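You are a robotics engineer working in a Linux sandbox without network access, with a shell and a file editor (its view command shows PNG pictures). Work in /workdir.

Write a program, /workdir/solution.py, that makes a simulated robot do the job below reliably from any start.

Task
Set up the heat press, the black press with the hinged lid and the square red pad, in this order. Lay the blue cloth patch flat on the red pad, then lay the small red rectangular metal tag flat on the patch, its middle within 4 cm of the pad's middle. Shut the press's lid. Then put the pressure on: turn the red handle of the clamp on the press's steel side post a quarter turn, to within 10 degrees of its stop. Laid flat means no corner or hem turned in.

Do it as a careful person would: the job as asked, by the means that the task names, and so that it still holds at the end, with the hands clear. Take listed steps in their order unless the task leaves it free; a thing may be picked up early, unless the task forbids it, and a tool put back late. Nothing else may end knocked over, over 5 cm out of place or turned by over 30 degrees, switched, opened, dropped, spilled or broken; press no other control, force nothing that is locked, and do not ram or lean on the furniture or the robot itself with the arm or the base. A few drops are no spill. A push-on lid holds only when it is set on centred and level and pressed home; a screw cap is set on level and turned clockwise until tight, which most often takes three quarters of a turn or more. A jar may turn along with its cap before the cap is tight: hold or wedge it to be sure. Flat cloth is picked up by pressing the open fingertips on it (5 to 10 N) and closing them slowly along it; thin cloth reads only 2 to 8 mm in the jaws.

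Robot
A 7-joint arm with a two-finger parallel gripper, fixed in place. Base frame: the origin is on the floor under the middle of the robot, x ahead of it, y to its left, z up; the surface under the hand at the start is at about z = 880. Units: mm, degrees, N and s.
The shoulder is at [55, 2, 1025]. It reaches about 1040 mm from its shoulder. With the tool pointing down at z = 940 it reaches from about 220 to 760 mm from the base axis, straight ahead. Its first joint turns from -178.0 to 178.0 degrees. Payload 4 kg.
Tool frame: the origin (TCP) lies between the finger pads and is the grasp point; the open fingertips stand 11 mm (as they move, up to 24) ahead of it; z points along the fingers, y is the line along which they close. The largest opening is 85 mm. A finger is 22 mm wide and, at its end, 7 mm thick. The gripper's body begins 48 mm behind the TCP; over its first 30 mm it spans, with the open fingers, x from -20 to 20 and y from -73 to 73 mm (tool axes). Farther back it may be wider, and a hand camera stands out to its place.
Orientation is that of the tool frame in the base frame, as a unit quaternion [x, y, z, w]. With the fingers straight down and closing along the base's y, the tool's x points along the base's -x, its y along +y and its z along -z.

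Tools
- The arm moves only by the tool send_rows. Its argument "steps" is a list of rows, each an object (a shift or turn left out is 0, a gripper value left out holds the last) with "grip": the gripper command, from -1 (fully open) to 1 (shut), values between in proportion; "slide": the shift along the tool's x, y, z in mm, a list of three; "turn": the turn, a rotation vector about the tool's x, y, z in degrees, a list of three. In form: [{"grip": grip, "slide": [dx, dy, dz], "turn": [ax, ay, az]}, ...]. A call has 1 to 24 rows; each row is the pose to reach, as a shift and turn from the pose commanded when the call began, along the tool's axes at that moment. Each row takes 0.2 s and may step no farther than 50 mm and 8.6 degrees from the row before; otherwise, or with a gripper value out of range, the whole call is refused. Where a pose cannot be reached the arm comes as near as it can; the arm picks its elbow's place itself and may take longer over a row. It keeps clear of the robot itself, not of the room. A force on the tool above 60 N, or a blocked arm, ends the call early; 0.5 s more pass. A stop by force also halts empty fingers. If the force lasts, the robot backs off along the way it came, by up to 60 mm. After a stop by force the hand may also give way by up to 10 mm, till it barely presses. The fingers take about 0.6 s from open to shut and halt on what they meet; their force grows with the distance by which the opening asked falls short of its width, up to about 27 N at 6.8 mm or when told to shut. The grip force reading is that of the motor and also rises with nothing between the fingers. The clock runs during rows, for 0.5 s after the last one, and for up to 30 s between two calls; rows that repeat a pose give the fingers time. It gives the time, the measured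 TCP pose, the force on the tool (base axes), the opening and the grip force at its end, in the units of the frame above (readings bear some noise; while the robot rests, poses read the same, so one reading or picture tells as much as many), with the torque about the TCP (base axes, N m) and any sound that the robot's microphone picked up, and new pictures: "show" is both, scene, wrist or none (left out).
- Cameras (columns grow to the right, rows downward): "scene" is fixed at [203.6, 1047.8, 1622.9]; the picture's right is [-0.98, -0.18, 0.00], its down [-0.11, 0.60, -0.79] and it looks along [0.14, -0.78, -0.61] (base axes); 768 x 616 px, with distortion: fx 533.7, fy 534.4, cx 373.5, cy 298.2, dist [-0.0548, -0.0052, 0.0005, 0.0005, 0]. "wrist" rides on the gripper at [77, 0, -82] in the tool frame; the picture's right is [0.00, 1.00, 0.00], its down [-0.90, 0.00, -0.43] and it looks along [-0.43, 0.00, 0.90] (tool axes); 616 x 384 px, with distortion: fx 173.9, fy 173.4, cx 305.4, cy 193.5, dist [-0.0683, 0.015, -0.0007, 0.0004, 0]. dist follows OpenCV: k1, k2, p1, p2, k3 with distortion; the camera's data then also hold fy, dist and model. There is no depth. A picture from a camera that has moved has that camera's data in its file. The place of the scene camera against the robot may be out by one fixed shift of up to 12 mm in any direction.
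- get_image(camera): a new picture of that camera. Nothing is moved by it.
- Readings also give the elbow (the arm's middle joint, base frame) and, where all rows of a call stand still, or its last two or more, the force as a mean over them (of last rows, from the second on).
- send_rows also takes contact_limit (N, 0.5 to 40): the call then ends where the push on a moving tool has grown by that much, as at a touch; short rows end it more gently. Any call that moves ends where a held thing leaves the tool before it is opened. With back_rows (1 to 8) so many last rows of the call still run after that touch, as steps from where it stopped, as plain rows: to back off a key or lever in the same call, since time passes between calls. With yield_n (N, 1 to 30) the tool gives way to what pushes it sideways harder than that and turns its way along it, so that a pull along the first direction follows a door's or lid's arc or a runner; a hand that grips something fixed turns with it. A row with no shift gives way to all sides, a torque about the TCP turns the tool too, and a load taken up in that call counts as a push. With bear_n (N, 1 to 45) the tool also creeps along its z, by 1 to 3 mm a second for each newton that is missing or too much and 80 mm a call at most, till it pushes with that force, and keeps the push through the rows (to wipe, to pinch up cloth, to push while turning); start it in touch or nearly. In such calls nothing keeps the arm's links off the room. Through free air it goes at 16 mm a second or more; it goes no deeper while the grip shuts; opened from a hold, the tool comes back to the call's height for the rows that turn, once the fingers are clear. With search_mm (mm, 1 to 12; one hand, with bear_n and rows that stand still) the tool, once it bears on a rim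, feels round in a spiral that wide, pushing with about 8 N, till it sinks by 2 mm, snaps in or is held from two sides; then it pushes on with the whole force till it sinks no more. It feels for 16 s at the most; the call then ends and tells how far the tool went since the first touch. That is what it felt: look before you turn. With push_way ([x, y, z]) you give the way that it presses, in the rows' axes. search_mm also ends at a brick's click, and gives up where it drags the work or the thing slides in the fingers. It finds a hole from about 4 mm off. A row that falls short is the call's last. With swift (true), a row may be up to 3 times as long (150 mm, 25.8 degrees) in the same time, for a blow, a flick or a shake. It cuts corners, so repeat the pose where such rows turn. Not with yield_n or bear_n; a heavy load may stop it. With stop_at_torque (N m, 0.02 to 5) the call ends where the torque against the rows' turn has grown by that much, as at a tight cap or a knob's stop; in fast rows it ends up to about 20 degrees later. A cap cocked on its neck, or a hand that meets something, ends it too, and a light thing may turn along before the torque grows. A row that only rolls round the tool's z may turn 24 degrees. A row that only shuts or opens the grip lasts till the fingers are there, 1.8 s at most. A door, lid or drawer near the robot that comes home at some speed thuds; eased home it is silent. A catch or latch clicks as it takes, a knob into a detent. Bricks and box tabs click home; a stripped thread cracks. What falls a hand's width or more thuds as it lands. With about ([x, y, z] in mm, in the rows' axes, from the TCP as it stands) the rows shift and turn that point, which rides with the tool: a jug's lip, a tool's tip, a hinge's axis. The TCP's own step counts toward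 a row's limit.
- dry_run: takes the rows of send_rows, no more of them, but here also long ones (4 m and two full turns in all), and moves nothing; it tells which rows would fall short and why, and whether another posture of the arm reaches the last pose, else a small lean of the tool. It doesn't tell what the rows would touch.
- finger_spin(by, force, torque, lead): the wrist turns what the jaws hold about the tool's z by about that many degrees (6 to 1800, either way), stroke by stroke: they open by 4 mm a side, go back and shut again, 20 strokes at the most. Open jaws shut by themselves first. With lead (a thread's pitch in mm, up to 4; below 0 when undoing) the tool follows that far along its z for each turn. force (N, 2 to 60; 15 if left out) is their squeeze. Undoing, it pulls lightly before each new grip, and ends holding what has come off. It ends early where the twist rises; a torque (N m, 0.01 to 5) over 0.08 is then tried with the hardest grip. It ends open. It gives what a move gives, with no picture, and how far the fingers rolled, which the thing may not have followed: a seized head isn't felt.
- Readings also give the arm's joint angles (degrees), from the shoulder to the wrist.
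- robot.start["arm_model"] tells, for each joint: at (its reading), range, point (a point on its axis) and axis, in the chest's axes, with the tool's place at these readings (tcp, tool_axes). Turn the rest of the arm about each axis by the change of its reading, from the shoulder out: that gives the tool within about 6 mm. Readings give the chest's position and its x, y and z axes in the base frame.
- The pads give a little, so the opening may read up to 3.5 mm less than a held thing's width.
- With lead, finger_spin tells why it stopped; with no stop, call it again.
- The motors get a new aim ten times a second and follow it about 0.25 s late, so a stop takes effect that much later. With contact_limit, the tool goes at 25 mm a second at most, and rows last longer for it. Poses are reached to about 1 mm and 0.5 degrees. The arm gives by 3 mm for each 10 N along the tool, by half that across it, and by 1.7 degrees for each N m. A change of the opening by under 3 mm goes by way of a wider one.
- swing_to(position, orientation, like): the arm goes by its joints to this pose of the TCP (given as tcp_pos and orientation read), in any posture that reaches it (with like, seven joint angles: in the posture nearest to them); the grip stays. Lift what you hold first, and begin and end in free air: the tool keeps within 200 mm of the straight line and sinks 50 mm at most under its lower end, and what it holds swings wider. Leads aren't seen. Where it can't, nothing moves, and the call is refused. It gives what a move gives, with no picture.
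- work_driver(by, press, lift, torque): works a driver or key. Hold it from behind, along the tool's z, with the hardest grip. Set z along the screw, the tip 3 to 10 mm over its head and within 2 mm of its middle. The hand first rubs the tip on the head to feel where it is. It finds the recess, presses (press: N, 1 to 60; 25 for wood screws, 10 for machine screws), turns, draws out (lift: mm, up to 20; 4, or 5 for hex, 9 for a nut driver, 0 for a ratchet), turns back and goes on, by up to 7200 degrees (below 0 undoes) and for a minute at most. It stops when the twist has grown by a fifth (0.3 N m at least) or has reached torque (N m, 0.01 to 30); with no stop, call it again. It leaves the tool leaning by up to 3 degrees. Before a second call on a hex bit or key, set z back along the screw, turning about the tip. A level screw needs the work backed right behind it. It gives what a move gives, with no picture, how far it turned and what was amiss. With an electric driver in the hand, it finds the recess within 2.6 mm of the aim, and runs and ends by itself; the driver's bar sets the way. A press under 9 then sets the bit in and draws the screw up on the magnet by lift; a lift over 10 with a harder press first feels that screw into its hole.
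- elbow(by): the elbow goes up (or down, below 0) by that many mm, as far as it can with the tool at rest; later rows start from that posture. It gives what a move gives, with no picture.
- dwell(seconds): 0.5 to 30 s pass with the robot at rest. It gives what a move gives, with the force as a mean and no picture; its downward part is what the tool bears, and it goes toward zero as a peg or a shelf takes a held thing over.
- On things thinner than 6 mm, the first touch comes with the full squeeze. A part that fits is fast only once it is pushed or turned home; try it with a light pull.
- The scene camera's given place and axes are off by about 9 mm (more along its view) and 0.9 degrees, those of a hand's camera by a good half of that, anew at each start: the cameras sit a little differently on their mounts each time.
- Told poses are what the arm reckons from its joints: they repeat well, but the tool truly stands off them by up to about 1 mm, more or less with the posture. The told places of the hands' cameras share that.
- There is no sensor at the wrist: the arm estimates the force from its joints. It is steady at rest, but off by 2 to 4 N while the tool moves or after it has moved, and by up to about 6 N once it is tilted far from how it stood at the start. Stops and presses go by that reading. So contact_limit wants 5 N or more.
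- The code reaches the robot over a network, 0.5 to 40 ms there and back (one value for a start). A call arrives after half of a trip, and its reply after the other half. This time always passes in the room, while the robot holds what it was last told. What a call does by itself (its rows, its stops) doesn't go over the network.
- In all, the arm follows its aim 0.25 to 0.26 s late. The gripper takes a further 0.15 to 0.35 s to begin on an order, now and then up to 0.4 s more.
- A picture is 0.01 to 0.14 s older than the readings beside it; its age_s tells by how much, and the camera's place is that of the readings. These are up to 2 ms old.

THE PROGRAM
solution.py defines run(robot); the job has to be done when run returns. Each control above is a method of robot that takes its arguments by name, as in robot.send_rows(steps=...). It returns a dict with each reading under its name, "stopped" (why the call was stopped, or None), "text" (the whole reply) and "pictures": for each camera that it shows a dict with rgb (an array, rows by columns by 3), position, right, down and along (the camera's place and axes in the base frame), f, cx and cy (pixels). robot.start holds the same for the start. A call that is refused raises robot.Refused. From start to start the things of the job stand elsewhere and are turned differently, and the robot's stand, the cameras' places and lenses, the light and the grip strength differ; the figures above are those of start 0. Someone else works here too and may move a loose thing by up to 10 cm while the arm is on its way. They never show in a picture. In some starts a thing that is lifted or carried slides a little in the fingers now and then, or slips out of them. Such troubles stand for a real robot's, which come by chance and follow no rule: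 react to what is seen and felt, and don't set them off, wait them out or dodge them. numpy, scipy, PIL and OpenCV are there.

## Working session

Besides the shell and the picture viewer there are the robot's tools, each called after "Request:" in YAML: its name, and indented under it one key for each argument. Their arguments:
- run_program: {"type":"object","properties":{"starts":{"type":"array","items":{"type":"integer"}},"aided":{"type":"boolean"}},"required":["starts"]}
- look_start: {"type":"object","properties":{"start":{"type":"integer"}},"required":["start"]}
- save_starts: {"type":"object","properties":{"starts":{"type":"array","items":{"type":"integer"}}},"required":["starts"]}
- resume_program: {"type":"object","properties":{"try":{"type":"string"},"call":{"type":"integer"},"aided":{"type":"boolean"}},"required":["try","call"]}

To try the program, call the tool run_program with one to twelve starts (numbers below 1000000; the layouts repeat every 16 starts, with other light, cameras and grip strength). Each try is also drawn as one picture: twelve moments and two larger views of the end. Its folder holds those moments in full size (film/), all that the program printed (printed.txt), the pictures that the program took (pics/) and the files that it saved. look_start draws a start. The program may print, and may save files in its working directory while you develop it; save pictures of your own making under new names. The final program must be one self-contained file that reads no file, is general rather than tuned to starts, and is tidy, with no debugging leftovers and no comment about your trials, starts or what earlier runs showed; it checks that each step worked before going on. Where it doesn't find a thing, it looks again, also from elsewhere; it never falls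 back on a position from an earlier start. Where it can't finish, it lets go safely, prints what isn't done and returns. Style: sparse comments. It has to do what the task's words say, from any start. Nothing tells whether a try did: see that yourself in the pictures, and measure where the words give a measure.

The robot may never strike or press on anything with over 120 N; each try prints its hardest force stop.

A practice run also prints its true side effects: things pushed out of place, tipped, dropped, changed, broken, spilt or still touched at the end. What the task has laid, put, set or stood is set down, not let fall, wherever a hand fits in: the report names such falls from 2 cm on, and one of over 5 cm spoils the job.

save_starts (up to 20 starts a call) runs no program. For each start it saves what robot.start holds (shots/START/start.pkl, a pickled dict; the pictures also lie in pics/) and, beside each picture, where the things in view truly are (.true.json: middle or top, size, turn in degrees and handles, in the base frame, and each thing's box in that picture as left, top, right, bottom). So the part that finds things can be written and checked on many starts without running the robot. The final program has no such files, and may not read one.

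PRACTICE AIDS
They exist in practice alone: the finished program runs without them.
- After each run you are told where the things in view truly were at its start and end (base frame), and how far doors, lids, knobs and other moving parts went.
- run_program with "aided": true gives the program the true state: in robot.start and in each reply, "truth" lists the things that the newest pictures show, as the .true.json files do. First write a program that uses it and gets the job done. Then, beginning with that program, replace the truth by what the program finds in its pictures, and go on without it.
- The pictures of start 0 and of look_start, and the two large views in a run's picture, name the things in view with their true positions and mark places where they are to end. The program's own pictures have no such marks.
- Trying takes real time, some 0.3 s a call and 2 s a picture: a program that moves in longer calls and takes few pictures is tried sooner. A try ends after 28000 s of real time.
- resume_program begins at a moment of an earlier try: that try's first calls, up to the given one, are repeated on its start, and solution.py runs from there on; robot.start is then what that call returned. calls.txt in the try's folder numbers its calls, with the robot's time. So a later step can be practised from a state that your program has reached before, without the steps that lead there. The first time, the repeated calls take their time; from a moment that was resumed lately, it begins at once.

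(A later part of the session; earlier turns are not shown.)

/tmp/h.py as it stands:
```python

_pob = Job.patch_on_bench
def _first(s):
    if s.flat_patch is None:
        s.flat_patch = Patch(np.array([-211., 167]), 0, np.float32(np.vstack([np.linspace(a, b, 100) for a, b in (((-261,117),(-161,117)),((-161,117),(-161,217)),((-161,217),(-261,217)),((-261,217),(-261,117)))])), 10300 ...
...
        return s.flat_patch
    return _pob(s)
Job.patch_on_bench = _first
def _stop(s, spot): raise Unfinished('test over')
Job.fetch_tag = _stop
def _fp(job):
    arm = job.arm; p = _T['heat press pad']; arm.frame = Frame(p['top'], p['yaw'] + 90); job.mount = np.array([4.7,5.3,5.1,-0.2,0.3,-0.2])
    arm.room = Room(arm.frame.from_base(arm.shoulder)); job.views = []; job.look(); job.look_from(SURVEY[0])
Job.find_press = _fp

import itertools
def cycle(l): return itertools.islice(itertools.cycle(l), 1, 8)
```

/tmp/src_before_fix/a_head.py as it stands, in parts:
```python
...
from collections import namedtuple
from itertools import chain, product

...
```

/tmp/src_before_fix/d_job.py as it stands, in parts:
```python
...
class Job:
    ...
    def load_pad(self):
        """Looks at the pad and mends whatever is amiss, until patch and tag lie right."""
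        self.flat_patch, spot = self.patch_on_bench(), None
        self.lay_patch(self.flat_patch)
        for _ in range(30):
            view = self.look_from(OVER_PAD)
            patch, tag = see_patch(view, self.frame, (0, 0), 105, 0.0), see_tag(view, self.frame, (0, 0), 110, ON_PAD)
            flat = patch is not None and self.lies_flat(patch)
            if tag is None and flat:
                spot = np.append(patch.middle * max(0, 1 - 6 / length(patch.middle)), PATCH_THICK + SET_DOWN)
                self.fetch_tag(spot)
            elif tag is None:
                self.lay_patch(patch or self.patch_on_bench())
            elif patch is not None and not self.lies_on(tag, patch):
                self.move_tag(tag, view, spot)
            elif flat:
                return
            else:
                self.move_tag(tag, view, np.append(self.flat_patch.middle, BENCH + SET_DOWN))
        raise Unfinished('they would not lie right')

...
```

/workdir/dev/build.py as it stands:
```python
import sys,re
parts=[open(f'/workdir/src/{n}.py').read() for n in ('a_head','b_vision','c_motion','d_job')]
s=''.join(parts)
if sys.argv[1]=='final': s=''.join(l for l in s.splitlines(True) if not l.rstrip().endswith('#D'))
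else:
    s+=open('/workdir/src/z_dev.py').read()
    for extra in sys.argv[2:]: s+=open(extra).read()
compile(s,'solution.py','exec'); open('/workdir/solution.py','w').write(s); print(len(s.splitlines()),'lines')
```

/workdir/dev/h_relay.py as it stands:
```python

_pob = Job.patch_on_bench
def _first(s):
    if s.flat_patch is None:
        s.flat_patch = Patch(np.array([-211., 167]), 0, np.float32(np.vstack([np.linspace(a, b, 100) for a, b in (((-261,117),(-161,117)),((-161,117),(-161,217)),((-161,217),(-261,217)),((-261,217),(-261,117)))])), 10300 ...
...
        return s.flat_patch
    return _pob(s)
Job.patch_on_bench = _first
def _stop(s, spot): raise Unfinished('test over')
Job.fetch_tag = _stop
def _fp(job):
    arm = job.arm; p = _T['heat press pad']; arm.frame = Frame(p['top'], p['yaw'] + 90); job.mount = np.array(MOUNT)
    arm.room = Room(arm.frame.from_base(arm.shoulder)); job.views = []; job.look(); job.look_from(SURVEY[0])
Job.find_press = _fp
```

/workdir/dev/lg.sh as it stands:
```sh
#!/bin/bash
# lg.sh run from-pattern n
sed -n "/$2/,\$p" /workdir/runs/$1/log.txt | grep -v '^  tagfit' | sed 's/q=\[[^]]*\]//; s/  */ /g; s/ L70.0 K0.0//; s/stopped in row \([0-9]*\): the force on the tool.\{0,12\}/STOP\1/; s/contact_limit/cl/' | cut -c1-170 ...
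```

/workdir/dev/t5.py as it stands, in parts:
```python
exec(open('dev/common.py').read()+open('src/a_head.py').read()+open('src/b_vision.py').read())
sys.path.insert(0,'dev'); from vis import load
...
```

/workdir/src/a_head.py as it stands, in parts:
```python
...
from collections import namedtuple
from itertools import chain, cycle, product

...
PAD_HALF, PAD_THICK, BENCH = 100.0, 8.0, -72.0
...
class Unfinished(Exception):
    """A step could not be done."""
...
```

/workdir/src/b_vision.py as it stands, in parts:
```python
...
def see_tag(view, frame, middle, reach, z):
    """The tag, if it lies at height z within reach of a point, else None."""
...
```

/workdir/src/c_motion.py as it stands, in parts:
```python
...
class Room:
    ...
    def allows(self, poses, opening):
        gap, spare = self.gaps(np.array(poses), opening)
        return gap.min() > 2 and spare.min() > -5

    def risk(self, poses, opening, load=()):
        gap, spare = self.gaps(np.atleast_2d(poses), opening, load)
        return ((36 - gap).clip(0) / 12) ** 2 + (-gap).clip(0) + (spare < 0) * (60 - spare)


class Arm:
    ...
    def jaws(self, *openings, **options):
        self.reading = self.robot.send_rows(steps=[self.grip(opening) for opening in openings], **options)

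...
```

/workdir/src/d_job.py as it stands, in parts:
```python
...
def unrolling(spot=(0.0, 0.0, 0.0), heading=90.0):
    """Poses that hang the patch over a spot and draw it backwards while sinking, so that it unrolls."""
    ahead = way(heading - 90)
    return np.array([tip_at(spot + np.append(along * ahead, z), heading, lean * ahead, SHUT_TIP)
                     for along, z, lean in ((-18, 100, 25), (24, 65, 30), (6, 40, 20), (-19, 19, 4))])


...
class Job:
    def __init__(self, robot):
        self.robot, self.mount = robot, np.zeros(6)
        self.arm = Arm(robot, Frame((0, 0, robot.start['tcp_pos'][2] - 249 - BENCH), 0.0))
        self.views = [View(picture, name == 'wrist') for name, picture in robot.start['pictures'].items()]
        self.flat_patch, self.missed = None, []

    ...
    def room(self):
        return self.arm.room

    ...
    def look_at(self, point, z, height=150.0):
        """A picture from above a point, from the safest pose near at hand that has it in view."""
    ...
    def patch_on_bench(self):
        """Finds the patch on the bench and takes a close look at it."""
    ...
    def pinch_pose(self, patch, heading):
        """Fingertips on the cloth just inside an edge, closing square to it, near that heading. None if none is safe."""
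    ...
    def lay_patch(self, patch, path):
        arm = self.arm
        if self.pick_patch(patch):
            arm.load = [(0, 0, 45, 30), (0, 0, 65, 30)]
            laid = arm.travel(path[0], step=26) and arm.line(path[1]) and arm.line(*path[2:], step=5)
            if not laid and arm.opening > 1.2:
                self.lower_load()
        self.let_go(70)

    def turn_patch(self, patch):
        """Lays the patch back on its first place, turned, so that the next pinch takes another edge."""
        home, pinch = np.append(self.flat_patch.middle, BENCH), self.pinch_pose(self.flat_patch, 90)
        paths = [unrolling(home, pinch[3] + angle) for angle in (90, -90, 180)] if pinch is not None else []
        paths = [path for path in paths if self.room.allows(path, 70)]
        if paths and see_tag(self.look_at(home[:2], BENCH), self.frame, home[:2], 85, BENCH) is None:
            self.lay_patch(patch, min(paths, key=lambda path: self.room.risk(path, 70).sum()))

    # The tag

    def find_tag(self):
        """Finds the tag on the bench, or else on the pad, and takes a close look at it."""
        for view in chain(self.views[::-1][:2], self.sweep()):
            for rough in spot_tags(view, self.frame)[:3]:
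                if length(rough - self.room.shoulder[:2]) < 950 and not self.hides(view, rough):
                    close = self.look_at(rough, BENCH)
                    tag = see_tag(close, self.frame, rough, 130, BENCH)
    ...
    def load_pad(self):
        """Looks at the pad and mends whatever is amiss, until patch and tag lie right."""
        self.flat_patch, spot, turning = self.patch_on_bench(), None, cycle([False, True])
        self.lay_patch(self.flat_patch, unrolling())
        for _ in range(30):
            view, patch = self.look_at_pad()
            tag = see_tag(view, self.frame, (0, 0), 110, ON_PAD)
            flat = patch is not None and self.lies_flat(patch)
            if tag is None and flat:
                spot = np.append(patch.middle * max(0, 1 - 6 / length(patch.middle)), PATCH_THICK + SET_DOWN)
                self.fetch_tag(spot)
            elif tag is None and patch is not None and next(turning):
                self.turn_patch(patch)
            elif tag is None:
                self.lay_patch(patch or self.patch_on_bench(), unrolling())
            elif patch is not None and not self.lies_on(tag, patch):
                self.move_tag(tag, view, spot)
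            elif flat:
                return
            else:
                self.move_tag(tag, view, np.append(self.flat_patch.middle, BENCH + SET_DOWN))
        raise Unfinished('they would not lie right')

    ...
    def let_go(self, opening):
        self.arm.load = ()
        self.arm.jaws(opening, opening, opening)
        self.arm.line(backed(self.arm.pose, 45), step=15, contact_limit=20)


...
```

View /workdir/runs/021_start31/film.png

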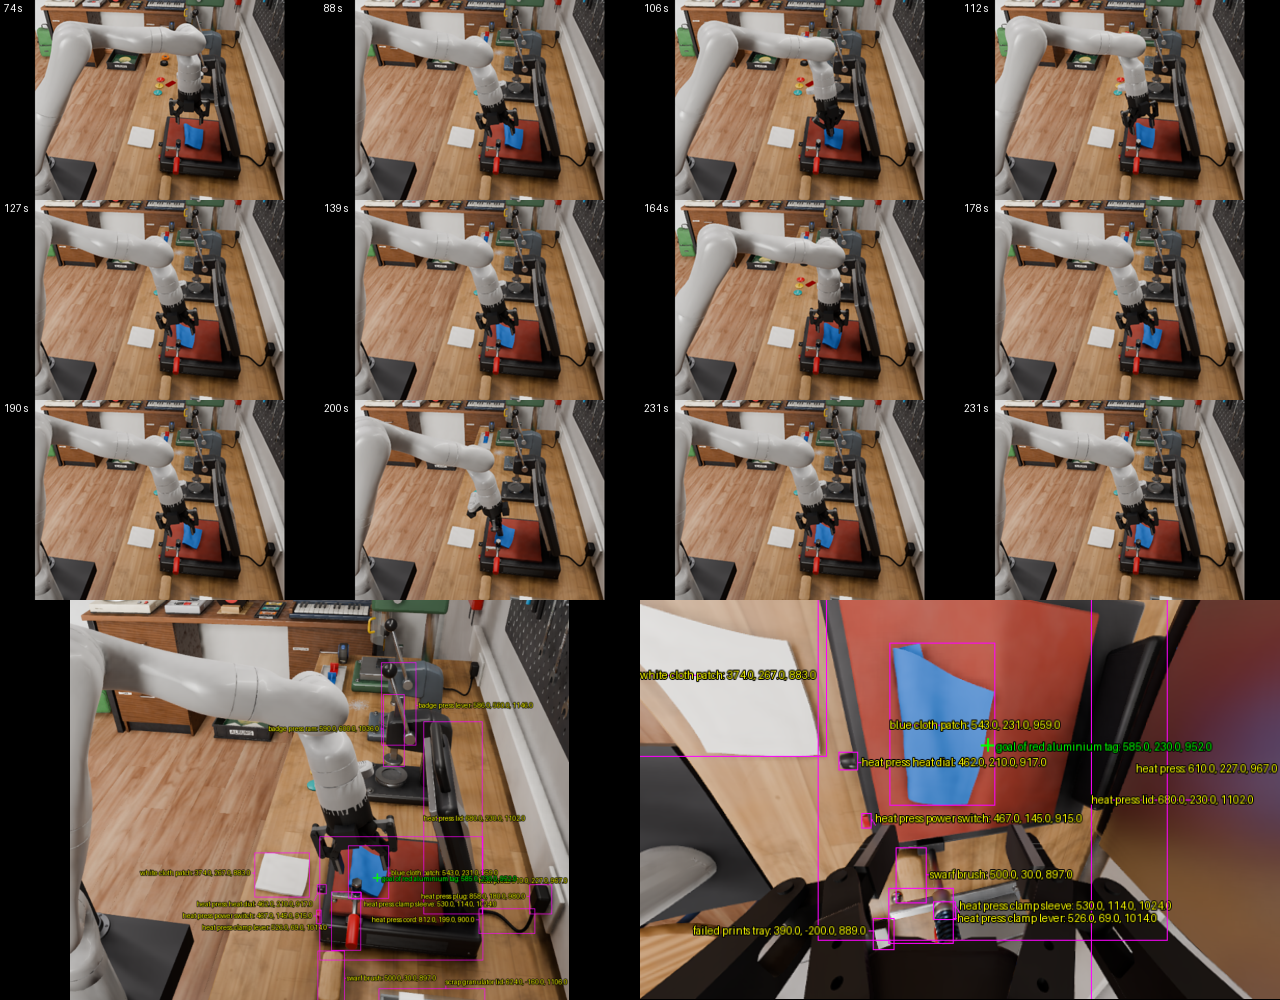

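```bash
cd /workdir && python3 - <<'E'
p='src/d_job.py'; s=open(p).read()
def rep(a,b):
    global s
    assert s.count(a)==1,(s.count(a),a)
    s=s.replace(a,b)
a=s.index("    def turn_patch"); b=s.index("    # The tag")
s=s[:a]+'''    def mending_path(self):
        """Every other time the patch goes back to its first place, turned, so that the next pinch takes a new edge."""
        home, pinch = self.flat_patch.middle, self.pinch_pose(self.flat_patch, 90)
        if self.lays % 3 != 2 or pinch is None or see_tag(self.look_at(home, BENCH), self.frame, home, 85, BENCH):
            return unrolling()
        paths = [unrolling(np.append(home, BENCH), pinch[3] + angle) for angle in (90, -90, 180)]
        return min((path for path in paths if self.room.allows(path, 70)),
                   key=lambda path: self.room.risk(path, 70).sum(), default=unrolling())

'''+s[b:]
rep("self.flat_patch, spot, turning = self.patch_on_bench(), None, cycle([False, True])","self.flat_patch, spot = self.patch_on_bench(), None")
rep('''            elif tag is None and patch is not None and next(turning):
                self.turn_patch(patch)
            elif tag is None:
                self.lay_patch(patch or self.patch_on_bench(), unrolling())
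''','''            elif tag is None and patch is None:
                self.lay_patch(self.patch_on_bench(), unrolling())
            elif tag is None:
                self.lay_patch(patch, self.mending_path())
''')
rep("self.flat_patch, self.missed = None, []","self.flat_patch, self.lays, self.missed = None, 0, []")
rep('''            arm.load = [(0, 0, 45, 30), (0, 0, 65, 30)]
''','''            arm.load, self.lays = [(0, 0, 45, 30), (0, 0, 65, 30)], self.lays + 1
''')
open(p,'w').write(s)
p='src/a_head.py'; s=open(p).read()
rep("chain, cycle, product","chain, product"); open(p,'w').write(s)
E
sed -i 's/^        Job.lay_patch, keep/        s.lays = 2\n        Job.lay_patch, keep/; s/job.look_from(SURVEY\[0\])/job.look_from(SURVEY[2])/' dev/h_relay.py
cat >> dev/h_relay.py <<'E'
_lap = Job.look_at_pad
def _few(s):
    if s.lays > 6: raise Unfinished('enough')
    return _lap(s)
Job.look_at_pad = _few
E
sed 's/MOUNT/[4.7,5.3,5.1,-0.2,0.3,-0.2]/' dev/h_relay.py > /tmp/h.py; python3 dev/build.py dev /tmp/h.py
```

```text
1100 lines
```

Request:
resume_program:
  try: "019_start31"
  call: 39
  aided: true

```text
start 31: the program ran to its end; ended at 260 s after 92 calls; force stops 0; side effects: none; picture: runs/022_start31/film.png
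truly, at the start (base frame, mm): blue cloth patch middle [374.0, 397.0, 883.0], its own corners [[324.0, 451.0, 883.0], [324.0, 352.0, 886.0], [422.0, 344.0, 884.0], [422.0, 443.0, 885.0]], 100% lying open; heat press pad top [585.0, 230.0, 952.0], turned -90.0 degrees; red aluminium tag middle [458.0, 669.0, 881.0], turned -129.0 degrees; heat press lid middle [680.0, 230.0, 1102.0], turned to 70.0 degrees (shut 0.0, open 70.0); heat press clamp lever middle [526.0, 69.0, 1014.0], turned to 0.0 degrees (shut 0.0, open 90.0); heat press clamp sleeve middle [530.0, 114.0, 1024.0], slid to -0.0 (shut 0.0, open 10.0); red failed print middle [390.0, -125.0, 893.0], turned -88.0 degrees; swarf brush middle [500.0, 30.0, 897.0], turned -90.0 degrees; yellow failed print middle [390.0, -175.0, 893.0], turned -87.0 degrees; heat press power switch middle [467.0, 145.0, 915.0], turned to -0.0 degrees (shut 0.0, open 24.0); scrap granulator lid middle [624.0, -160.0, 1106.0], turned to -0.0 degrees (shut 0.0, open 100.0); failed prints tray middle [390.0, -200.0, 889.0], turned -90.0 degrees; green failed print middle [390.0, -225.0, 893.0], turned -91.0 degrees; heat press heat dial middle [462.0, 210.0, 917.0], turned to 0.0 degrees (shut 0.0, open 240.0); white failed print middle [390.0, -275.0, 893.0], turned -96.0 degrees; scrap granulator flake box middle [621.0, -160.0, 915.0], slid to 0.0 (shut 0.0, open 100.0)
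truly, at the end (base frame, mm): blue cloth patch middle [585.0, 242.0, 956.0], its own corners [[637.0, 294.0, 955.0], [539.0, 290.0, 957.0], [533.0, 193.0, 955.0], [632.0, 195.0, 955.0]], 100% lying open; heat press pad top [585.0, 230.0, 952.0], turned -90.0 degrees; heat press lid middle [680.0, 230.0, 1102.0], turned to 70.0 degrees (shut 0.0, open 70.0); heat press clamp lever middle [526.0, 69.0, 1014.0], turned to 0.0 degrees (shut 0.0, open 90.0); heat press clamp sleeve middle [530.0, 114.0, 1024.0], slid to -0.0 (shut 0.0, open 10.0); heat press power switch middle [467.0, 145.0, 915.0], turned to -0.0 degrees (shut 0.0, open 24.0); heat press heat dial middle [462.0, 210.0, 917.0], turned to 0.0 degrees (shut 0.0, open 240.0); heat press middle [610.0, 227.0, 967.0], turned -90.0 degrees; swarf brush middle [500.0, 30.0, 897.0], turned -90.0 degrees; white cloth patch middle [374.0, 267.0, 883.0], its own corners [[324.0, 321.0, 884.0], [324.0, 222.0, 883.0], [422.0, 214.0, 883.0], [423.0, 313.0, 883.0]], 100% lying open; heat press cord middle [812.0, 199.0, 900.0]; heat press plug middle [858.0, 180.0, 980.0], turned -90.0 degrees; scrap granulator lid middle [624.0, -160.0, 1106.0], turned to -0.0 degrees (shut 0.0, open 100.0); red failed print middle [390.0, -125.0, 893.0], turned -88.0 degrees; scrap granulator flake box middle [621.0, -160.0, 915.0], slid to 0.0 (shut 0.0, open 100.0); badge press lever middle [586.0, 560.0, 1146.0], turned to -0.0 degrees (shut 0.0, open 80.0)
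truly, parts that move: heat press lid turns from 0 (shut) to 70 (open) degrees: 70 at the start, 70 to 70 on the way, 70 at the end; heat press clamp lever turns from 0 (shut) to 90 (open) degrees: 0 at the start, 0 to 0 on the way, 0 at the end; heat press clamp sleeve slides from 0 (shut) to 10 (open) mm: -0 at the start, -0 to -0 on the way, -0 at the end; heat press power switch turns from 0 (shut) to 24 (open) degrees: -0 at the start, -0 to -0 on the way, -0 at the end; scrap granulator lid turns from 0 (shut) to 100 (open) degrees: -0 at the start, -0 to -0 on the way, -0 at the end; heat press heat dial turns from 0 (shut) to 240 (open) degrees: 0 at the start, 0 to 0 on the way, 0 at the end; scrap granulator flake box slides from 0 (shut) to 100 (open) mm: 0 at the start, 0 to 0 on the way, 0 at the end; badge press lever turns from 0 (shut) to 80 (open) degrees: -0 at the start, -0 to -0 on the way, -0 at the end
Not done: lay the patch and the tag; shut the lid; turn the clamp (test over).
SUM end C[0,12,4]1.0 T[-127,439,-71]y-129t0 L70.0 K0.0 cpu 6
```

```bash
cd /workdir && dev/lg.sh 022_start31 '.' 200 | grep -v 'pic wrist $' | sed 's/ T\[.*//' | cut -c1-110 | grep 'C\[\|patch\|drag\|gap'
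```

```text
[1] pic wrist C[-7,-1,7]0.74
travel [-135. 55. 150. -90. 10. 0.] 25 gap,spare [34, 118]
travel [-50. -52. 80. 90. 15. 0.] 25 gap,spare [31, 135]
 patch [-0.6 -3.1] 7381.0 [114.1 134.4] ref 10300 [134. 145.]
 patch [-0.7 -3. ] 7385.625 [113.6 133.8] ref 10300 [134. 145.]
travel [-211. 132. 78. 90. 0. 0.] 7 gap,spare [55, 138]
 drag [-18. -1. 25. 120. 11. -11.] [-30. 0. 0.] (array([19.3, 19.3]), array([131.7, 154.5]))
travel [-18. -1. 100. 120. 11. -11.] 7 gap,spare [33, 96]
[13] send_3 {'cl': 12} t=106 p=[567 229 990] F=[1 0 0] o=0.0 C[-7,-1,6]0.75
[14] send_13 {'cl': 6} t=108 p=[568 230 983] F=[ 0 -1 3] o=0.0 STOP7C[-7,-1,6]0.74
[15] send_7 {'cl': 18} t=110 p=[538 230 983] F=[2 0 4] o=0.0 C[-37,-1,6]0.74
[16] send_2 t=110 p=[ 538 230 1001] F=[ 0 0 -1] o=0.0 C[-38,-1,6]0.75
travel [-50. -52. 80. 90. 15. 0.] 6 gap,spare [31, 136]
 patch [-32.4 -2.8] 7475.875 [115.4 134. ] ref 10300 [134. 145.]
 patch [-32.2 -2.8] 7524.75 [115.7 134.3] ref 10300 [134. 145.]
travel [-211. 132. 78. 90. 0. 0.] 7 gap,spare [54, 138]
travel [-45. -3. 102. 90. 0. 0.] 6 gap,spare [32, 92]
[29] send_12 {'cl': 6} t=137 p=[542 227 981] F=[0 0 2] o=30.0 STOP8C[-38,0,5]0.74
[30] send_14 {'bear_n': 7} t=146 p=[541 228 981] F=[-1 0 7] o=8.1 C[-40,0,7]0.56
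[31] send_7 t=147 p=[ 566 230 1067] F=[ 1 -2 -1] o=7.6 C[-7,1,86]0.38
travel [-211. 195. 50. 0. 0. -25.] 18 gap,spare [4, 9]
[32] send_7 t=149 p=[ 491 306 1041] F=[ 0 0 -2] o=6.7 C[-85,71,59]0.44
[33] send_5 {'cl': 14} t=153 p=[ 439 360 1024] F=[ 0 -1 0] o=6.7 C[-141,120,41]0.44
[34] send_6 t=155 p=[ 374 425 1002] F=[ 1 -2 -1] o=6.4 C[-211,182,20]0.44
[35] send_3 t=156 p=[374 385 967] F=[-1 -1 0] o=6.4 C[-211,140,-15]0.45
[36] send_12 t=159 p=[374 418 922] F=[ 0 0 -1] o=5.9 C[-210,180,-59]0.52
[37] send_3 t=161 p=[374 417 922] F=[ 0 1 -1] o=70.3 C[-214,172,-65]0.72
travel [-50. -52. 80. 90. 15. 0.] 15 gap,spare [31, 134]
travel [-105. 13. 38. -30. 0. 0.] 21 gap,spare [31, 134]
travel [-228. 162. 38. -30. 0. 0.] 6 gap,spare [32, 160]
travel [-16. -19. 38. -60. 14. 6.] 13 gap,spare [23, 130]
travel [-59. 61. 38. -60. 0. 0.] 3 gap,spare [24, 107]
travel [-228. 233. 38. -60. 0. 0.] 7 gap,spare [33, 109]
travel [-60. 61. 38. -60. 0. 0.] 7 gap,spare [32, 108]
travel [-204. 188. 38. -60. 0. 0.] 6 gap,spare [32, 114]
travel [-210. 236. 38. -60. 0. 0.] 2 gap,spare [102, 97]
travel [-260. 242. 38. -60. 0. 0.] 2 gap,spare [104, 108]
travel [-248. 179. 30. 72. 0. 0.] 18 gap,spare [96, 120]
[62] send_3 t=194 p=[337 408 916] F=[2 0 0] o=30.5 C[-214,172,-66]0.72
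[63] pic wrist C[-213,172,-66]0.73
[64] send_11 {'cl': 6} t=196 p=[337 408 909] F=[-1 0 3] o=30.5 STOP8C[-214,171,-67]0.73
[65] send_14 {'bear_n': 7} t=201 p=[339 408 909] F=[2 0 7] o=8.1 C[-219,174,-66]0.58
[66] send_7 t=203 p=[362 401 995] F=[ 1 1 -1] o=7.3 C[-214,176,-8]0.2
travel [-28. 0. 122. 90. 25. 0.] 14 gap,spare [43, 97]
[67] send_14 t=206 p=[ 556 229 1074] F=[2 0 0] o=6.4 C[-8,6,75]0.23
[68] send_3 t=207 p=[ 597 232 1039] F=[ 1 -2 0] o=5.9 C[35,10,43]0.28
[69] send_12 t=211 p=[565 229 995] F=[2 0 0] o=4.8 C[5,4,13]0.52
[70] send_3 t=213 p=[565 229 995] F=[1 0 0] o=70.3 C[11,4,8]0.77
travel [-50. -52. 80. 90. 15. 0.] 2 gap,spare [31, 145]
 patch [15.8 0.2] 7999.625 [111.1 145.5] ref 10300 [134. 145.]
 patch [15.8 0.6] 7998.75 [111.2 145.5] ref 10300 [134. 145.]
travel [-22. 3. 102. 87. 0. 0.] 3 gap,spare [7, 72]
[81] send_11 {'cl': 6} t=235 p=[563 231 981] F=[0 1 2] o=30.5 STOP8C[11,4,7]0.78
[82] send_14 {'bear_n': 7} t=244 p=[565 230 981] F=[1 0 7] o=8.1 C[5,4,7]0.61
[83] send_7 t=246 p=[ 589 230 1066] F=[ 1 -1 -2] o=7.3 C[20,10,68]0.33
travel [-28. 0. 122. 90. 25. 0.] 2 gap,spare [42, 168]
[84] send_2 t=247 p=[ 557 229 1074] F=[ 1 -1 0] o=7.3 C[-11,10,76]0.33
[85] send_3 t=248 p=[ 597 230 1037] F=[ 0 -1 -1] o=7.3 C[33,12,42]0.35
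[86] send_12 t=251 p=[564 230 996] F=[-1 0 1] o=7.3 C[3,12,11]0.79
[87] send_3 t=253 p=[565 230 995] F=[0 0 0] o=70.3 C[0,12,4]1.0
travel [-50. -52. 80. 90. 15. 0.] 2 gap,spare [31, 145]
 patch [ 1.7 11.9] 10430.625 [134.4 146.1] ref 10300 [134. 145.]
 patch [ 1.7 11.9] 10430.625 [134.4 146.1] ref 10300 [134. 145.]
Not done: lay the patch and the tag; shut the lid; turn the clamp (test over).
SUM end C[0,12,4]1.0
```

```bash
cd /workdir && python3 - <<'E'
p='src/d_job.py'; s=open(p).read()
def rep(a,b):
    global s
    assert s.count(a)==1,(s.count(a),a)
    s=s.replace(a,b)
rep('''        self.arm.load = ()
        self.arm.jaws(opening''','''        self.arm.load, self.views = (), []
        self.arm.jaws(opening''')
open(p,'w').write(s)
E
python3 dev/build.py dev
```

```text
1079 lines
```

Request:
run_program:
  starts: [22,31,18,26]
  aided: true

```text
start 22: the program ran to its end; ended at 133 s after 67 calls; force stops 0; side effects: none; picture: runs/023_start22/film.png
truly, at the start (base frame, mm): blue cloth patch middle [324.0, 397.0, 883.0], its own corners [[274.0, 451.0, 883.0], [274.0, 352.0, 886.0], [372.0, 344.0, 884.0], [372.0, 443.0, 885.0]], 100% lying open; heat press pad top [535.0, 230.0, 952.0], turned -90.0 degrees; red aluminium tag middle [551.0, 490.0, 881.0], turned -87.0 degrees; heat press lid middle [630.0, 230.0, 1102.0], turned to 70.0 degrees (shut 0.0, open 70.0); heat press clamp lever middle [476.0, 69.0, 1014.0], turned to 0.0 degrees (shut 0.0, open 90.0); heat press clamp sleeve middle [480.0, 114.0, 1024.0], slid to -0.0 (shut 0.0, open 10.0); scrap granulator lid middle [574.0, -160.0, 1106.0], turned to -0.0 degrees (shut 0.0, open 100.0); swarf brush middle [450.0, 30.0, 897.0], turned -90.0 degrees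; scrap granulator front roller middle [567.0, -160.0, 1033.0], turned to -0.0 degrees (shut 0.0, open 360.0); red failed print middle [340.0, -125.0, 893.0], turned -88.0 degrees; heat press power switch middle [417.0, 145.0, 915.0], turned to -0.0 degrees (shut 0.0, open 24.0); scrap granulator rear roller middle [592.0, -160.0, 1033.0], turned to -0.0 degrees (shut 0.0, open 360.0); yellow failed print middle [340.0, -175.0, 893.0], turned -87.0 degrees; failed prints tray middle [340.0, -200.0, 889.0], turned -90.0 degrees; green failed print middle [340.0, -225.0, 893.0], turned -91.0 degrees; heat press heat dial middle [412.0, 210.0, 917.0], turned to 0.0 degrees (shut 0.0, open 240.0)
truly, at the end (base frame, mm): heat press pad top [535.0, 230.0, 952.0], turned -90.0 degrees; heat press lid middle [542.0, 230.0, 976.0], turned to 0.8 degrees (shut 0.0, open 70.0); heat press clamp lever middle [435.0, 118.0, 1020.0], turned to 90.0 degrees (shut 0.0, open 90.0); heat press power switch middle [417.0, 145.0, 915.0], turned to -0.0 degrees (shut 0.0, open 24.0); heat press heat dial middle [412.0, 210.0, 917.0], turned to 0.0 degrees (shut 0.0, open 240.0); swarf brush middle [450.0, 30.0, 897.0], turned -90.0 degrees; heat press middle [560.0, 227.0, 967.0], turned -90.0 degrees; white cloth patch middle [324.0, 267.0, 883.0], its own corners [[274.0, 321.0, 884.0], [274.0, 222.0, 883.0], [372.0, 214.0, 883.0], [373.0, 313.0, 883.0]], 100% lying open; scrap granulator lid middle [574.0, -160.0, 1106.0], turned to -0.0 degrees (shut 0.0, open 100.0); scrap granulator front roller middle [567.0, -160.0, 1033.0], turned to -0.0 degrees (shut 0.0, open 360.0); red failed print middle [340.0, -125.0, 893.0], turned -88.0 degrees; scrap granulator rear roller middle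 [592.0, -160.0, 1033.0], turned to -0.0 degrees (shut 0.0, open 360.0); yellow failed print middle [340.0, -175.0, 893.0], turned -87.0 degrees; scrap granulator flake box middle [571.0, -160.0, 915.0], slid to 0.0 (shut 0.0, open 100.0); failed prints tray middle [340.0, -200.0, 889.0], turned -90.0 degrees; green failed print middle [340.0, -225.0, 893.0], turned -91.0 degrees
truly, parts that move: heat press lid turns from 0 (shut) to 70 (open) degrees: 70 at the start, 0.8 to 70 on the way, 0.8 at the end; heat press clamp lever turns from 0 (shut) to 90 (open) degrees: 0 at the start, 0 to 90 on the way, 90 at the end; heat press clamp sleeve slides from 0 (shut) to 10 (open) mm: -0 at the start, -0 to -0 on the way, -0 at the end; scrap granulator lid turns from 0 (shut) to 100 (open) degrees: -0 at the start, -0 to -0 on the way, -0 at the end; scrap granulator front roller turns from 0 (shut) to 360 (open) degrees: -0 at the start, -0 to -0 on the way, -0 at the end; heat press power switch turns from 0 (shut) to 24 (open) degrees: -0 at the start, -0 to -0 on the way, -0 at the end; scrap granulator rear roller turns from 0 (shut) to 360 (open) degrees: -0 at the start, -0 to -0 on the way, -0 at the end; heat press heat dial turns from 0 (shut) to 240 (open) degrees: 0 at the start, 0 to 0 on the way, 0 at the end
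SUM frame err [0.4 2.  0.3] -0.12 mount [ 2.7 -6.5  2.  -0.2  0.3  0.1]
SUM tag err [ 0.3 -0.8  0.3] -0.1
The press is set up.
SUM end C[-7,-3,1]1.0 T[1,0,2]y135t1 L0.8 K90.0 cpu 5

start 31: the program ran to its end; ended at 136 s after 68 calls; force stops 0; side effects: none; picture: runs/023_start31/film.png
truly, at the start (base frame, mm): blue cloth patch middle [374.0, 397.0, 883.0], its own corners [[324.0, 451.0, 883.0], [324.0, 352.0, 886.0], [422.0, 344.0, 884.0], [422.0, 443.0, 885.0]], 100% lying open; heat press pad top [585.0, 230.0, 952.0], turned -90.0 degrees; red aluminium tag middle [458.0, 669.0, 881.0], turned -129.0 degrees; heat press lid middle [680.0, 230.0, 1102.0], turned to 70.0 degrees (shut 0.0, open 70.0); heat press clamp lever middle [526.0, 69.0, 1014.0], turned to 0.0 degrees (shut 0.0, open 90.0); heat press clamp sleeve middle [530.0, 114.0, 1024.0], slid to -0.0 (shut 0.0, open 10.0); red failed print middle [390.0, -125.0, 893.0], turned -88.0 degrees; swarf brush middle [500.0, 30.0, 897.0], turned -90.0 degrees; yellow failed print middle [390.0, -175.0, 893.0], turned -87.0 degrees; heat press power switch middle [467.0, 145.0, 915.0], turned to -0.0 degrees (shut 0.0, open 24.0); scrap granulator lid middle [624.0, -160.0, 1106.0], turned to -0.0 degrees (shut 0.0, open 100.0); failed prints tray middle [390.0, -200.0, 889.0], turned -90.0 degrees; green failed print middle [390.0, -225.0, 893.0], turned -91.0 degrees; heat press heat dial middle [462.0, 210.0, 917.0], turned to 0.0 degrees (shut 0.0, open 240.0); white failed print middle [390.0, -275.0, 893.0], turned -96.0 degrees; scrap granulator flake box middle [621.0, -160.0, 915.0], slid to 0.0 (shut 0.0, open 100.0)
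truly, at the end (base frame, mm): heat press pad top [585.0, 230.0, 952.0], turned -90.0 degrees; heat press lid middle [592.0, 229.0, 975.0], turned to 0.7 degrees (shut 0.0, open 70.0); heat press clamp lever middle [485.0, 118.0, 1019.0], turned to 89.9 degrees (shut 0.0, open 90.0); heat press clamp sleeve middle [530.0, 114.0, 1029.0], slid to 5.0 (shut 0.0, open 10.0); heat press power switch middle [467.0, 145.0, 915.0], turned to -0.0 degrees (shut 0.0, open 24.0); heat press heat dial middle [462.0, 210.0, 917.0], turned to 0.0 degrees (shut 0.0, open 240.0); swarf brush middle [500.0, 30.0, 897.0], turned -90.0 degrees; heat press middle [610.0, 227.0, 967.0], turned -90.0 degrees; white cloth patch middle [374.0, 267.0, 883.0], its own corners [[324.0, 321.0, 884.0], [324.0, 222.0, 883.0], [422.0, 214.0, 883.0], [423.0, 313.0, 883.0]], 100% lying open; scrap granulator lid middle [624.0, -160.0, 1106.0], turned to -0.0 degrees (shut 0.0, open 100.0); red failed print middle [390.0, -125.0, 893.0], turned -88.0 degrees; yellow failed print middle [390.0, -175.0, 893.0], turned -87.0 degrees; scrap granulator flake box middle [621.0, -160.0, 915.0], slid to 0.0 (shut 0.0, open 100.0); failed prints tray middle [390.0, -200.0, 889.0], turned -90.0 degrees; green failed print middle [390.0, -225.0, 893.0], turned -91.0 degrees; heat press plug middle [858.0, 180.0, 980.0], turned -90.0 degrees
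truly, parts that move: heat press lid turns from 0 (shut) to 70 (open) degrees: 70 at the start, 0.7 to 70 on the way, 0.7 at the end; heat press clamp lever turns from 0 (shut) to 90 (open) degrees: 0 at the start, 0 to 90 on the way, 89.9 at the end; heat press clamp sleeve slides from 0 (shut) to 10 (open) mm: -0 at the start, -0 to 5.6 on the way, 5 at the end; heat press power switch turns from 0 (shut) to 24 (open) degrees: -0 at the start, -0 to -0 on the way, -0 at the end; scrap granulator lid turns from 0 (shut) to 100 (open) degrees: -0 at the start, -0 to -0 on the way, -0 at the end; heat press heat dial turns from 0 (shut) to 240 (open) degrees: 0 at the start, 0 to 0 on the way, 0 at the end; scrap granulator flake box slides from 0 (shut) to 100 (open) mm: 0 at the start, 0 to 0 on the way, 0 at the end; badge press lever turns from 0 (shut) to 80 (open) degrees: -0 at the start, -0 to -0 on the way, -0 at the end
SUM frame err [ 1.   0.  -1.6] 0.23 mount [ 4.7  5.3  5.1 -0.2  0.3 -0.2]
SUM tag err [ 0.9  0.  -1.6] 0.2
The press is set up.
SUM end C[-6,-3,1]1.0 T[1,0,4]y-180t1 L0.7 K89.9 cpu 5

start 18: the program ran to its end; ended at 144 s after 75 calls; force stops 0; side effects: none; picture: runs/023_start18/film.png
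truly, at the start (base frame, mm): blue cloth patch middle [274.0, 397.0, 883.0], its own corners [[224.0, 451.0, 883.0], [224.0, 352.0, 886.0], [322.0, 344.0, 884.0], [322.0, 443.0, 885.0]], 100% lying open; heat press pad top [485.0, 230.0, 952.0], turned -90.0 degrees; red aluminium tag middle [391.0, 508.0, 881.0], turned 129.0 degrees; heat press lid middle [580.0, 230.0, 1102.0], turned to 70.0 degrees (shut 0.0, open 70.0); heat press clamp lever middle [426.0, 69.0, 1014.0], turned to 0.0 degrees (shut 0.0, open 90.0); heat press clamp sleeve middle [430.0, 114.0, 1024.0], slid to -0.0 (shut 0.0, open 10.0); scrap granulator lid middle [524.0, -160.0, 1106.0], turned to -0.0 degrees (shut 0.0, open 100.0); swarf brush middle [400.0, 30.0, 897.0], turned -90.0 degrees; scrap granulator front roller middle [517.0, -160.0, 1033.0], turned to -0.0 degrees (shut 0.0, open 360.0); scrap granulator rear roller middle [542.0, -160.0, 1033.0], turned to -0.0 degrees (shut 0.0, open 360.0); heat press power switch middle [367.0, 145.0, 915.0], turned to -0.0 degrees (shut 0.0, open 24.0); red failed print middle [290.0, -125.0, 893.0], turned -88.0 degrees; heat press heat dial middle [362.0, 210.0, 917.0], turned to 0.0 degrees (shut 0.0, open 240.0); scrap granulator flake box middle [521.0, -160.0, 915.0], slid to 0.0 (shut 0.0, open 100.0); yellow failed print middle [290.0, -175.0, 893.0], turned -87.0 degrees; failed prints tray middle [290.0, -200.0, 889.0], turned -90.0 degrees
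truly, at the end (base frame, mm): heat press pad top [485.0, 230.0, 952.0], turned -90.0 degrees; heat press lid middle [492.0, 229.0, 975.0], turned to 0.7 degrees (shut 0.0, open 70.0); heat press clamp lever middle [385.0, 118.0, 1020.0], turned to 89.9 degrees (shut 0.0, open 90.0); heat press power switch middle [367.0, 145.0, 915.0], turned to -0.0 degrees (shut 0.0, open 24.0); heat press heat dial middle [362.0, 210.0, 917.0], turned to 0.0 degrees (shut 0.0, open 240.0); swarf brush middle [400.0, 30.0, 897.0], turned -90.0 degrees; heat press middle [510.0, 227.0, 967.0], turned -90.0 degrees; white cloth patch middle [274.0, 267.0, 883.0], its own corners [[224.0, 321.0, 884.0], [224.0, 222.0, 883.0], [322.0, 214.0, 883.0], [323.0, 313.0, 883.0]], 100% lying open; scrap granulator lid middle [524.0, -160.0, 1106.0], turned to -0.0 degrees (shut 0.0, open 100.0); scrap granulator front roller middle [517.0, -160.0, 1033.0], turned to -0.0 degrees (shut 0.0, open 360.0); red failed print middle [290.0, -125.0, 893.0], turned -88.0 degrees; scrap granulator rear roller middle [542.0, -160.0, 1033.0], turned to -0.0 degrees (shut 0.0, open 360.0); yellow failed print middle [290.0, -175.0, 893.0], turned -87.0 degrees; scrap granulator flake box middle [521.0, -160.0, 915.0], slid to 0.0 (shut 0.0, open 100.0); failed prints tray middle [290.0, -200.0, 889.0], turned -90.0 degrees; green failed print middle [290.0, -225.0, 893.0], turned -91.0 degrees
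truly, parts that move: heat press lid turns from 0 (shut) to 70 (open) degrees: 70 at the start, 0.6 to 70 on the way, 0.7 at the end; heat press clamp lever turns from 0 (shut) to 90 (open) degrees: 0 at the start, 0 to 90 on the way, 89.9 at the end; heat press clamp sleeve slides from 0 (shut) to 10 (open) mm: -0 at the start, -0 to -0 on the way, -0 at the end; scrap granulator lid turns from 0 (shut) to 100 (open) degrees: -0 at the start, -0 to -0 on the way, -0 at the end; scrap granulator front roller turns from 0 (shut) to 360 (open) degrees: -0 at the start, -0 to -0 on the way, -0 at the end; scrap granulator rear roller turns from 0 (shut) to 360 (open) degrees: -0 at the start, -0 to -0 on the way, -0 at the end; heat press power switch turns from 0 (shut) to 24 (open) degrees: -0 at the start, -0 to -0 on the way, -0 at the end; heat press heat dial turns from 0 (shut) to 240 (open) degrees: 0 at the start, 0 to 0 on the way, 0 at the end
SUM frame err [ 0.6 -0.6 -3.1] 0.44 mount [ 3.5 -3.9  9.5 -0.   0.   1. ]
SUM tag err [ 1.2 -0.2 -3.1] 1.4
SUM tag err [ 0.7 -1.  -3.1] 0.4
The press is set up.
SUM end C[-4,0,1]1.0 T[2,0,2]y135t1 L0.7 K89.9 cpu 6

start 26: the program ran to its end; ended at 146 s after 75 calls; force stops 0; side effects: none; picture: runs/023_start26/film.png
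truly, at the start (base frame, mm): blue cloth patch middle [324.0, 397.0, 883.0], its own corners [[274.0, 451.0, 883.0], [274.0, 352.0, 886.0], [372.0, 344.0, 884.0], [372.0, 443.0, 885.0]], 100% lying open; heat press pad top [535.0, 230.0, 952.0], turned -90.0 degrees; red aluminium tag middle [398.0, 579.0, 881.0], turned 103.0 degrees; heat press lid middle [630.0, 230.0, 1102.0], turned to 70.0 degrees (shut 0.0, open 70.0); heat press clamp lever middle [476.0, 69.0, 1014.0], turned to 0.0 degrees (shut 0.0, open 90.0); heat press clamp sleeve middle [480.0, 114.0, 1024.0], slid to -0.0 (shut 0.0, open 10.0); swarf brush middle [450.0, 30.0, 897.0], turned -90.0 degrees; scrap granulator lid middle [574.0, -160.0, 1106.0], turned to -0.0 degrees (shut 0.0, open 100.0); red failed print middle [340.0, -125.0, 893.0], turned -88.0 degrees; heat press power switch middle [417.0, 145.0, 915.0], turned to -0.0 degrees (shut 0.0, open 24.0); yellow failed print middle [340.0, -175.0, 893.0], turned -87.0 degrees; heat press heat dial middle [412.0, 210.0, 917.0], turned to 0.0 degrees (shut 0.0, open 240.0); failed prints tray middle [340.0, -200.0, 889.0], turned -90.0 degrees; green failed print middle [340.0, -225.0, 893.0], turned -91.0 degrees; scrap granulator flake box middle [571.0, -160.0, 915.0], slid to 0.0 (shut 0.0, open 100.0); white failed print middle [340.0, -275.0, 893.0], turned -96.0 degrees
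truly, at the end (base frame, mm): heat press pad top [535.0, 230.0, 952.0], turned -90.0 degrees; heat press lid middle [542.0, 230.0, 976.0], turned to 0.8 degrees (shut 0.0, open 70.0); heat press clamp lever middle [435.0, 118.0, 1020.0], turned to 90.0 degrees (shut 0.0, open 90.0); heat press power switch middle [417.0, 145.0, 915.0], turned to -0.0 degrees (shut 0.0, open 24.0); heat press heat dial middle [412.0, 210.0, 917.0], turned to 0.0 degrees (shut 0.0, open 240.0); swarf brush middle [450.0, 30.0, 897.0], turned -90.0 degrees; heat press middle [560.0, 227.0, 967.0], turned -90.0 degrees; white cloth patch middle [324.0, 267.0, 883.0], its own corners [[274.0, 321.0, 884.0], [274.0, 222.0, 883.0], [372.0, 214.0, 883.0], [373.0, 313.0, 883.0]], 100% lying open; scrap granulator lid middle [574.0, -160.0, 1106.0], turned to -0.0 degrees (shut 0.0, open 100.0); red failed print middle [340.0, -125.0, 893.0], turned -88.0 degrees; yellow failed print middle [340.0, -175.0, 893.0], turned -87.0 degrees; scrap granulator flake box middle [571.0, -160.0, 915.0], slid to 0.0 (shut 0.0, open 100.0); failed prints tray middle [340.0, -200.0, 889.0], turned -90.0 degrees; green failed print middle [340.0, -225.0, 893.0], turned -91.0 degrees; heat press plug middle [808.0, 180.0, 980.0], turned -90.0 degrees; heat press cord middle [762.0, 199.0, 900.0]
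truly, parts that move: heat press lid turns from 0 (shut) to 70 (open) degrees: 70 at the start, 0.8 to 70 on the way, 0.8 at the end; heat press clamp lever turns from 0 (shut) to 90 (open) degrees: 0 at the start, 0 to 90 on the way, 90 at the end; heat press clamp sleeve slides from 0 (shut) to 10 (open) mm: -0 at the start, -0 to 5.6 on the way, 5.6 at the end; scrap granulator lid turns from 0 (shut) to 100 (open) degrees: -0 at the start, -0 to -0 on the way, -0 at the end; heat press power switch turns from 0 (shut) to 24 (open) degrees: -0 at the start, -0 to -0 on the way, -0 at the end; heat press heat dial turns from 0 (shut) to 240 (open) degrees: 0 at the start, 0 to 0 on the way, 0 at the end; scrap granulator flake box slides from 0 (shut) to 100 (open) mm: 0 at the start, 0 to 0 on the way, 0 at the end; badge press lever turns from 0 (shut) to 80 (open) degrees: -0 at the start, -0 to -0 on the way, -0 at the end
SUM frame err [ 0.2 -1.3 -2.3] -0.02 mount [ 3.2 -0.9  2.6  0.7 -0.  -0.5]
SUM tag err [ 0.8 -0.6 -2.3] -1.0
SUM tag err [ 0.8  0.1 -2.3] -0.0
The press is set up.
SUM end C[-8,-2,1]1.0 T[-1,0,2]y105t1 L0.8 K90.0 cpu 7
```

```bash
cd /workdir && for k in 22 31 18 26; do echo == $k; grep -o 'T\[[^ ]*' runs/023_start$k/log.txt | uniq | head -4 | tr '\n' ' '; grep '  patch\|drag\|  grasp' runs/023_start$k/log.txt | cut -c1-120; done; grep -n 'T\[38' runs/019_start22/log.txt | head -2 | cut -c1-60; grep 'SUM frame' runs/019_start22/log.txt runs/019_start30/log.txt; sed -n '/T\[38/,$p' runs/019_start22/log.txt | grep '^\[' | head -12 | cut -c1-70; grep -n '^\[4[0-4]\]' runs/019_start30/log.txt | cut -c1-60; sed -n 38,45p runs/019_start30/calls.txt | cut -c1-100
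```

```text
== 22
T[16,260,-71]y-87t0 T[16,260,-43]y-87t0 T[-110,182,-45]y71t15 T[2,0,28]y135t0   patch [-6.2 -3.6] 10484.5 [136.1 146.8] ref 10286.250770568731 [133.7 145.1]
  patch [-6.2 -3.6] 10484.5 [136.1 146.8] ref 10286.250770568731 [133.7 145.1]
  grasp 9.3 3.0 [ 16. 254. -46. -87.  -1.  14.] -14 44.0 (array([16.]), array([53.3]))
  patch [-5.9 -3.3] 10515.25 [136.2 147.3] ref 10286.250770568731 [133.7 145.1]
  patch [-5.9 -3.3] 10515.25 [136.2 147.3] ref 10286.250770568731 [133.7 145.1]
== 31
T[-127,439,-71]y-129t0 T[-126,439,-71]y-129t0 T[-127,438,-42]y-128t0 T[-14,17,29]y-179t0   patch [-4.6 -3.2] 10712.75 [137.8 148.4] ref 10549.000770568731 [135.9 147.2]
  patch [-4.6 -3.2] 10712.75 [137.8 148.4] ref 10549.000770568731 [135.9 147.2]
  grasp 8.2 1.0 [-136.  427.  -47.   51.   22.   27.] 35 44.0 (array([20.3]), array([61.2]))
  patch [-4.3 -3.2] 10750.75 [138.2 148.7] ref 10549.000770568731 [135.9 147.2]
  patch [-4.3 -3.2] 10750.75 [138.2 148.7] ref 10549.000770568731 [135.9 147.2]
== 18
T[-94,278,-71]y129t0 T[-33,205,-71]y129t0 T[-32,204,-71]y129t0 T[-33,204,-43]y129t0   patch [-1.8 -1.2] 10750.875 [137.9 148.8] ref 10542.874221801758 [135.9 146.9]
  patch [-1.8 -1.2] 10750.875 [137.9 148.8] ref 10542.874221801758 [135.9 146.9]
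  grasp 4.9 0.3 [-92. 278. -50. 219.  19.  15.] -24 74.0 (array([16.3]), array([54.6]))
  grasp 7.9 7.2 [-33. 204. -51.  39.  23.  18.] 29 74.0 (array([16.2]), array([24.2]))
  patch [-2.4 -1. ] 10666.375 [137.2 148.2] ref 10542.874221801758 [135.9 146.9]
  patch [-2.4 -1. ] 10666.375 [137.2 148.2] ref 10542.874221801758 [135.9 146.9]
== 26
T[-137,349,-71]y103t0 T[-93,307,-71]y103t0 T[-93,307,-43]y103t1 T[-1,-1,28]y105t0   patch [-6.6 -2.6] 10639.5 [137.4 148. ] ref 10490.875 [135.6 146.6]
  patch [-6.6 -2.6] 10639.5 [137.4 148. ] ref 10490.875 [135.6 146.6]
  grasp 3.9 0.5 [-136.  350.  -50.  192.   19.    4.] -19 74.0 (array([16.]), array([93.9]))
  grasp 6.3 0.0 [-95. 308. -51. 193.  28.   7.] -29 74.0 (array([16.5]), array([130.2]))
  patch [-6.4 -2.4] 10686.875 [137.4 148.4] ref 10490.875 [135.6 146.6]
  patch [-6.4 -2.4] 10686.875 [137.4 148.4] ref 10490.875 [135.6 146.6]
65:[36] send_3  t=69 p=[551 492 914] F=[ 0 -1  1] o=55.9 q=[
85:[47] send_14 {'contact_limit': 5.0} t=92 p=[572 408 919] 
runs/019_start22/log.txt:SUM frame err [-0.1  2.1  0.9] 0.14 mount [ 2.6 -6.   1.1 -0.2  0.1  0.3]
runs/019_start30/log.txt:SUM frame err [ 0.5  0.2 -3.1] 0.26 mount [ 3.4 -0.9 -6.2  0.  -0.   0.1]
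[36] send_3  t=69 p=[551 492 914] F=[ 0 -1  1] o=55.9 q=[  47   54   1
[37] send_3  t=70 p=[552 480 957] F=[ 1 -1  0] o=55.9 q=[  46   52   1
[38] send_2 {'contact_limit': 15} t=72 p=[552 471 997] F=[ 0 -1 -1] o=
[39] pic wrist 
[40] send_18  t=77 p=[ 499  447 1031] F=[0 0 0] o=55.9 q=[ 49  48  12 
[41] pic wrist 
[42] send_24  t=83 p=[ 404  418 1030] F=[1 0 0] o=68.1 q=[ 47  28 -16 
[43] send_15  t=86 p=[549 404 983] F=[ 0  0 -1] o=68.1 q=[ 32  40 -26 
[44] pic wrist 
[45] send_5 {'contact_limit': 12} t=90 p=[571 408 918] F=[-2  0  9] o=
[46] pic wrist 
[47] send_14 {'contact_limit': 5.0} t=92 p=[572 408 919] F=[0 0 1] o=6
72:[40] send_1  t=70 p=[519 343 999] F=[ 0 -1  1] o=48.0 q=[
73:[41] send_1  t=72 p=[519 343 999] F=[ 0 -1  1] o=44.0 q=[
75:[42] send_3  t=73 p=[519 343 999] F=[ 0 -1  1] o=56.0 q=[
76:[43] send_3  t=74 p=[ 512  351 1042] F=[ 0 -2 -2] o=56.0 
78:[44] send_8  t=76 p=[ 484  228 1030] F=[ 0 -2  0] o=56.0 
38 68.0 s send_rows
39 69.2 s send_rows
40 70.3 s send_rows
41 71.5 s send_rows
42 73.0 s send_rows
43 74.2 s send_rows
44 76.3 s send_rows
45 76.3 s get_image
```

```bash
cd /workdir && grep -v '_stop\|_few\|_lap\|s.lays > 6' dev/h_relay.py | sed 's/job.look_from(SURVEY\[2\])/[job.look_from(g) for g in SURVEY[::-1]]/; s/s.lays = 2/s.lays = 1/' > dev/h_resume.py && cat >> dev/h_resume.py <<'E'
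def _over(s): raise Unfinished('test over')
Job.shut_lid = _over
E
sed 's/MOUNT/[2.6,-6,1.1,-0.2,0.1,0.3] if arm.reading["tcp_pos"][1] > 400 else [3.4,-0.9,-6.2,0,0,0.1]/' dev/h_resume.py > /tmp/h.py; cat /tmp/h.py; python3 dev/build.py dev /tmp/h.py
```

```text
_pob = Job.patch_on_bench
def _first(s):
    if s.flat_patch is None:
        s.flat_patch = Patch(np.array([-211., 167]), 0, np.float32(np.vstack([np.linspace(a, b, 100) for a, b in (((-261,117),(-161,117)),((-161,117),(-161,217)),((-161,217),(-261,217)),((-261,217),(-261,117)))])), 10300, np.array([134., 145]), BENCH)
        s.lays = 1
        Job.lay_patch, keep = (lambda s, p, q: setattr(Job, 'lay_patch', keep)), Job.lay_patch
        return s.flat_patch
    return _pob(s)
Job.patch_on_bench = _first
def _fp(job):
    arm = job.arm; p = _T['heat press pad']; arm.frame = Frame(p['top'], p['yaw'] + 90); job.mount = np.array([2.6,-6,1.1,-0.2,0.1,0.3] if arm.reading["tcp_pos"][1] > 400 else [3.4,-0.9,-6.2,0,0,0.1])
    arm.room = Room(arm.frame.from_base(arm.shoulder)); job.views = []; job.look(); [job.look_from(g) for g in SURVEY[::-1]]
Job.find_press = _fp
def _over(s): raise Unfinished('test over')
Job.shut_lid = _over
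1095 lines
```

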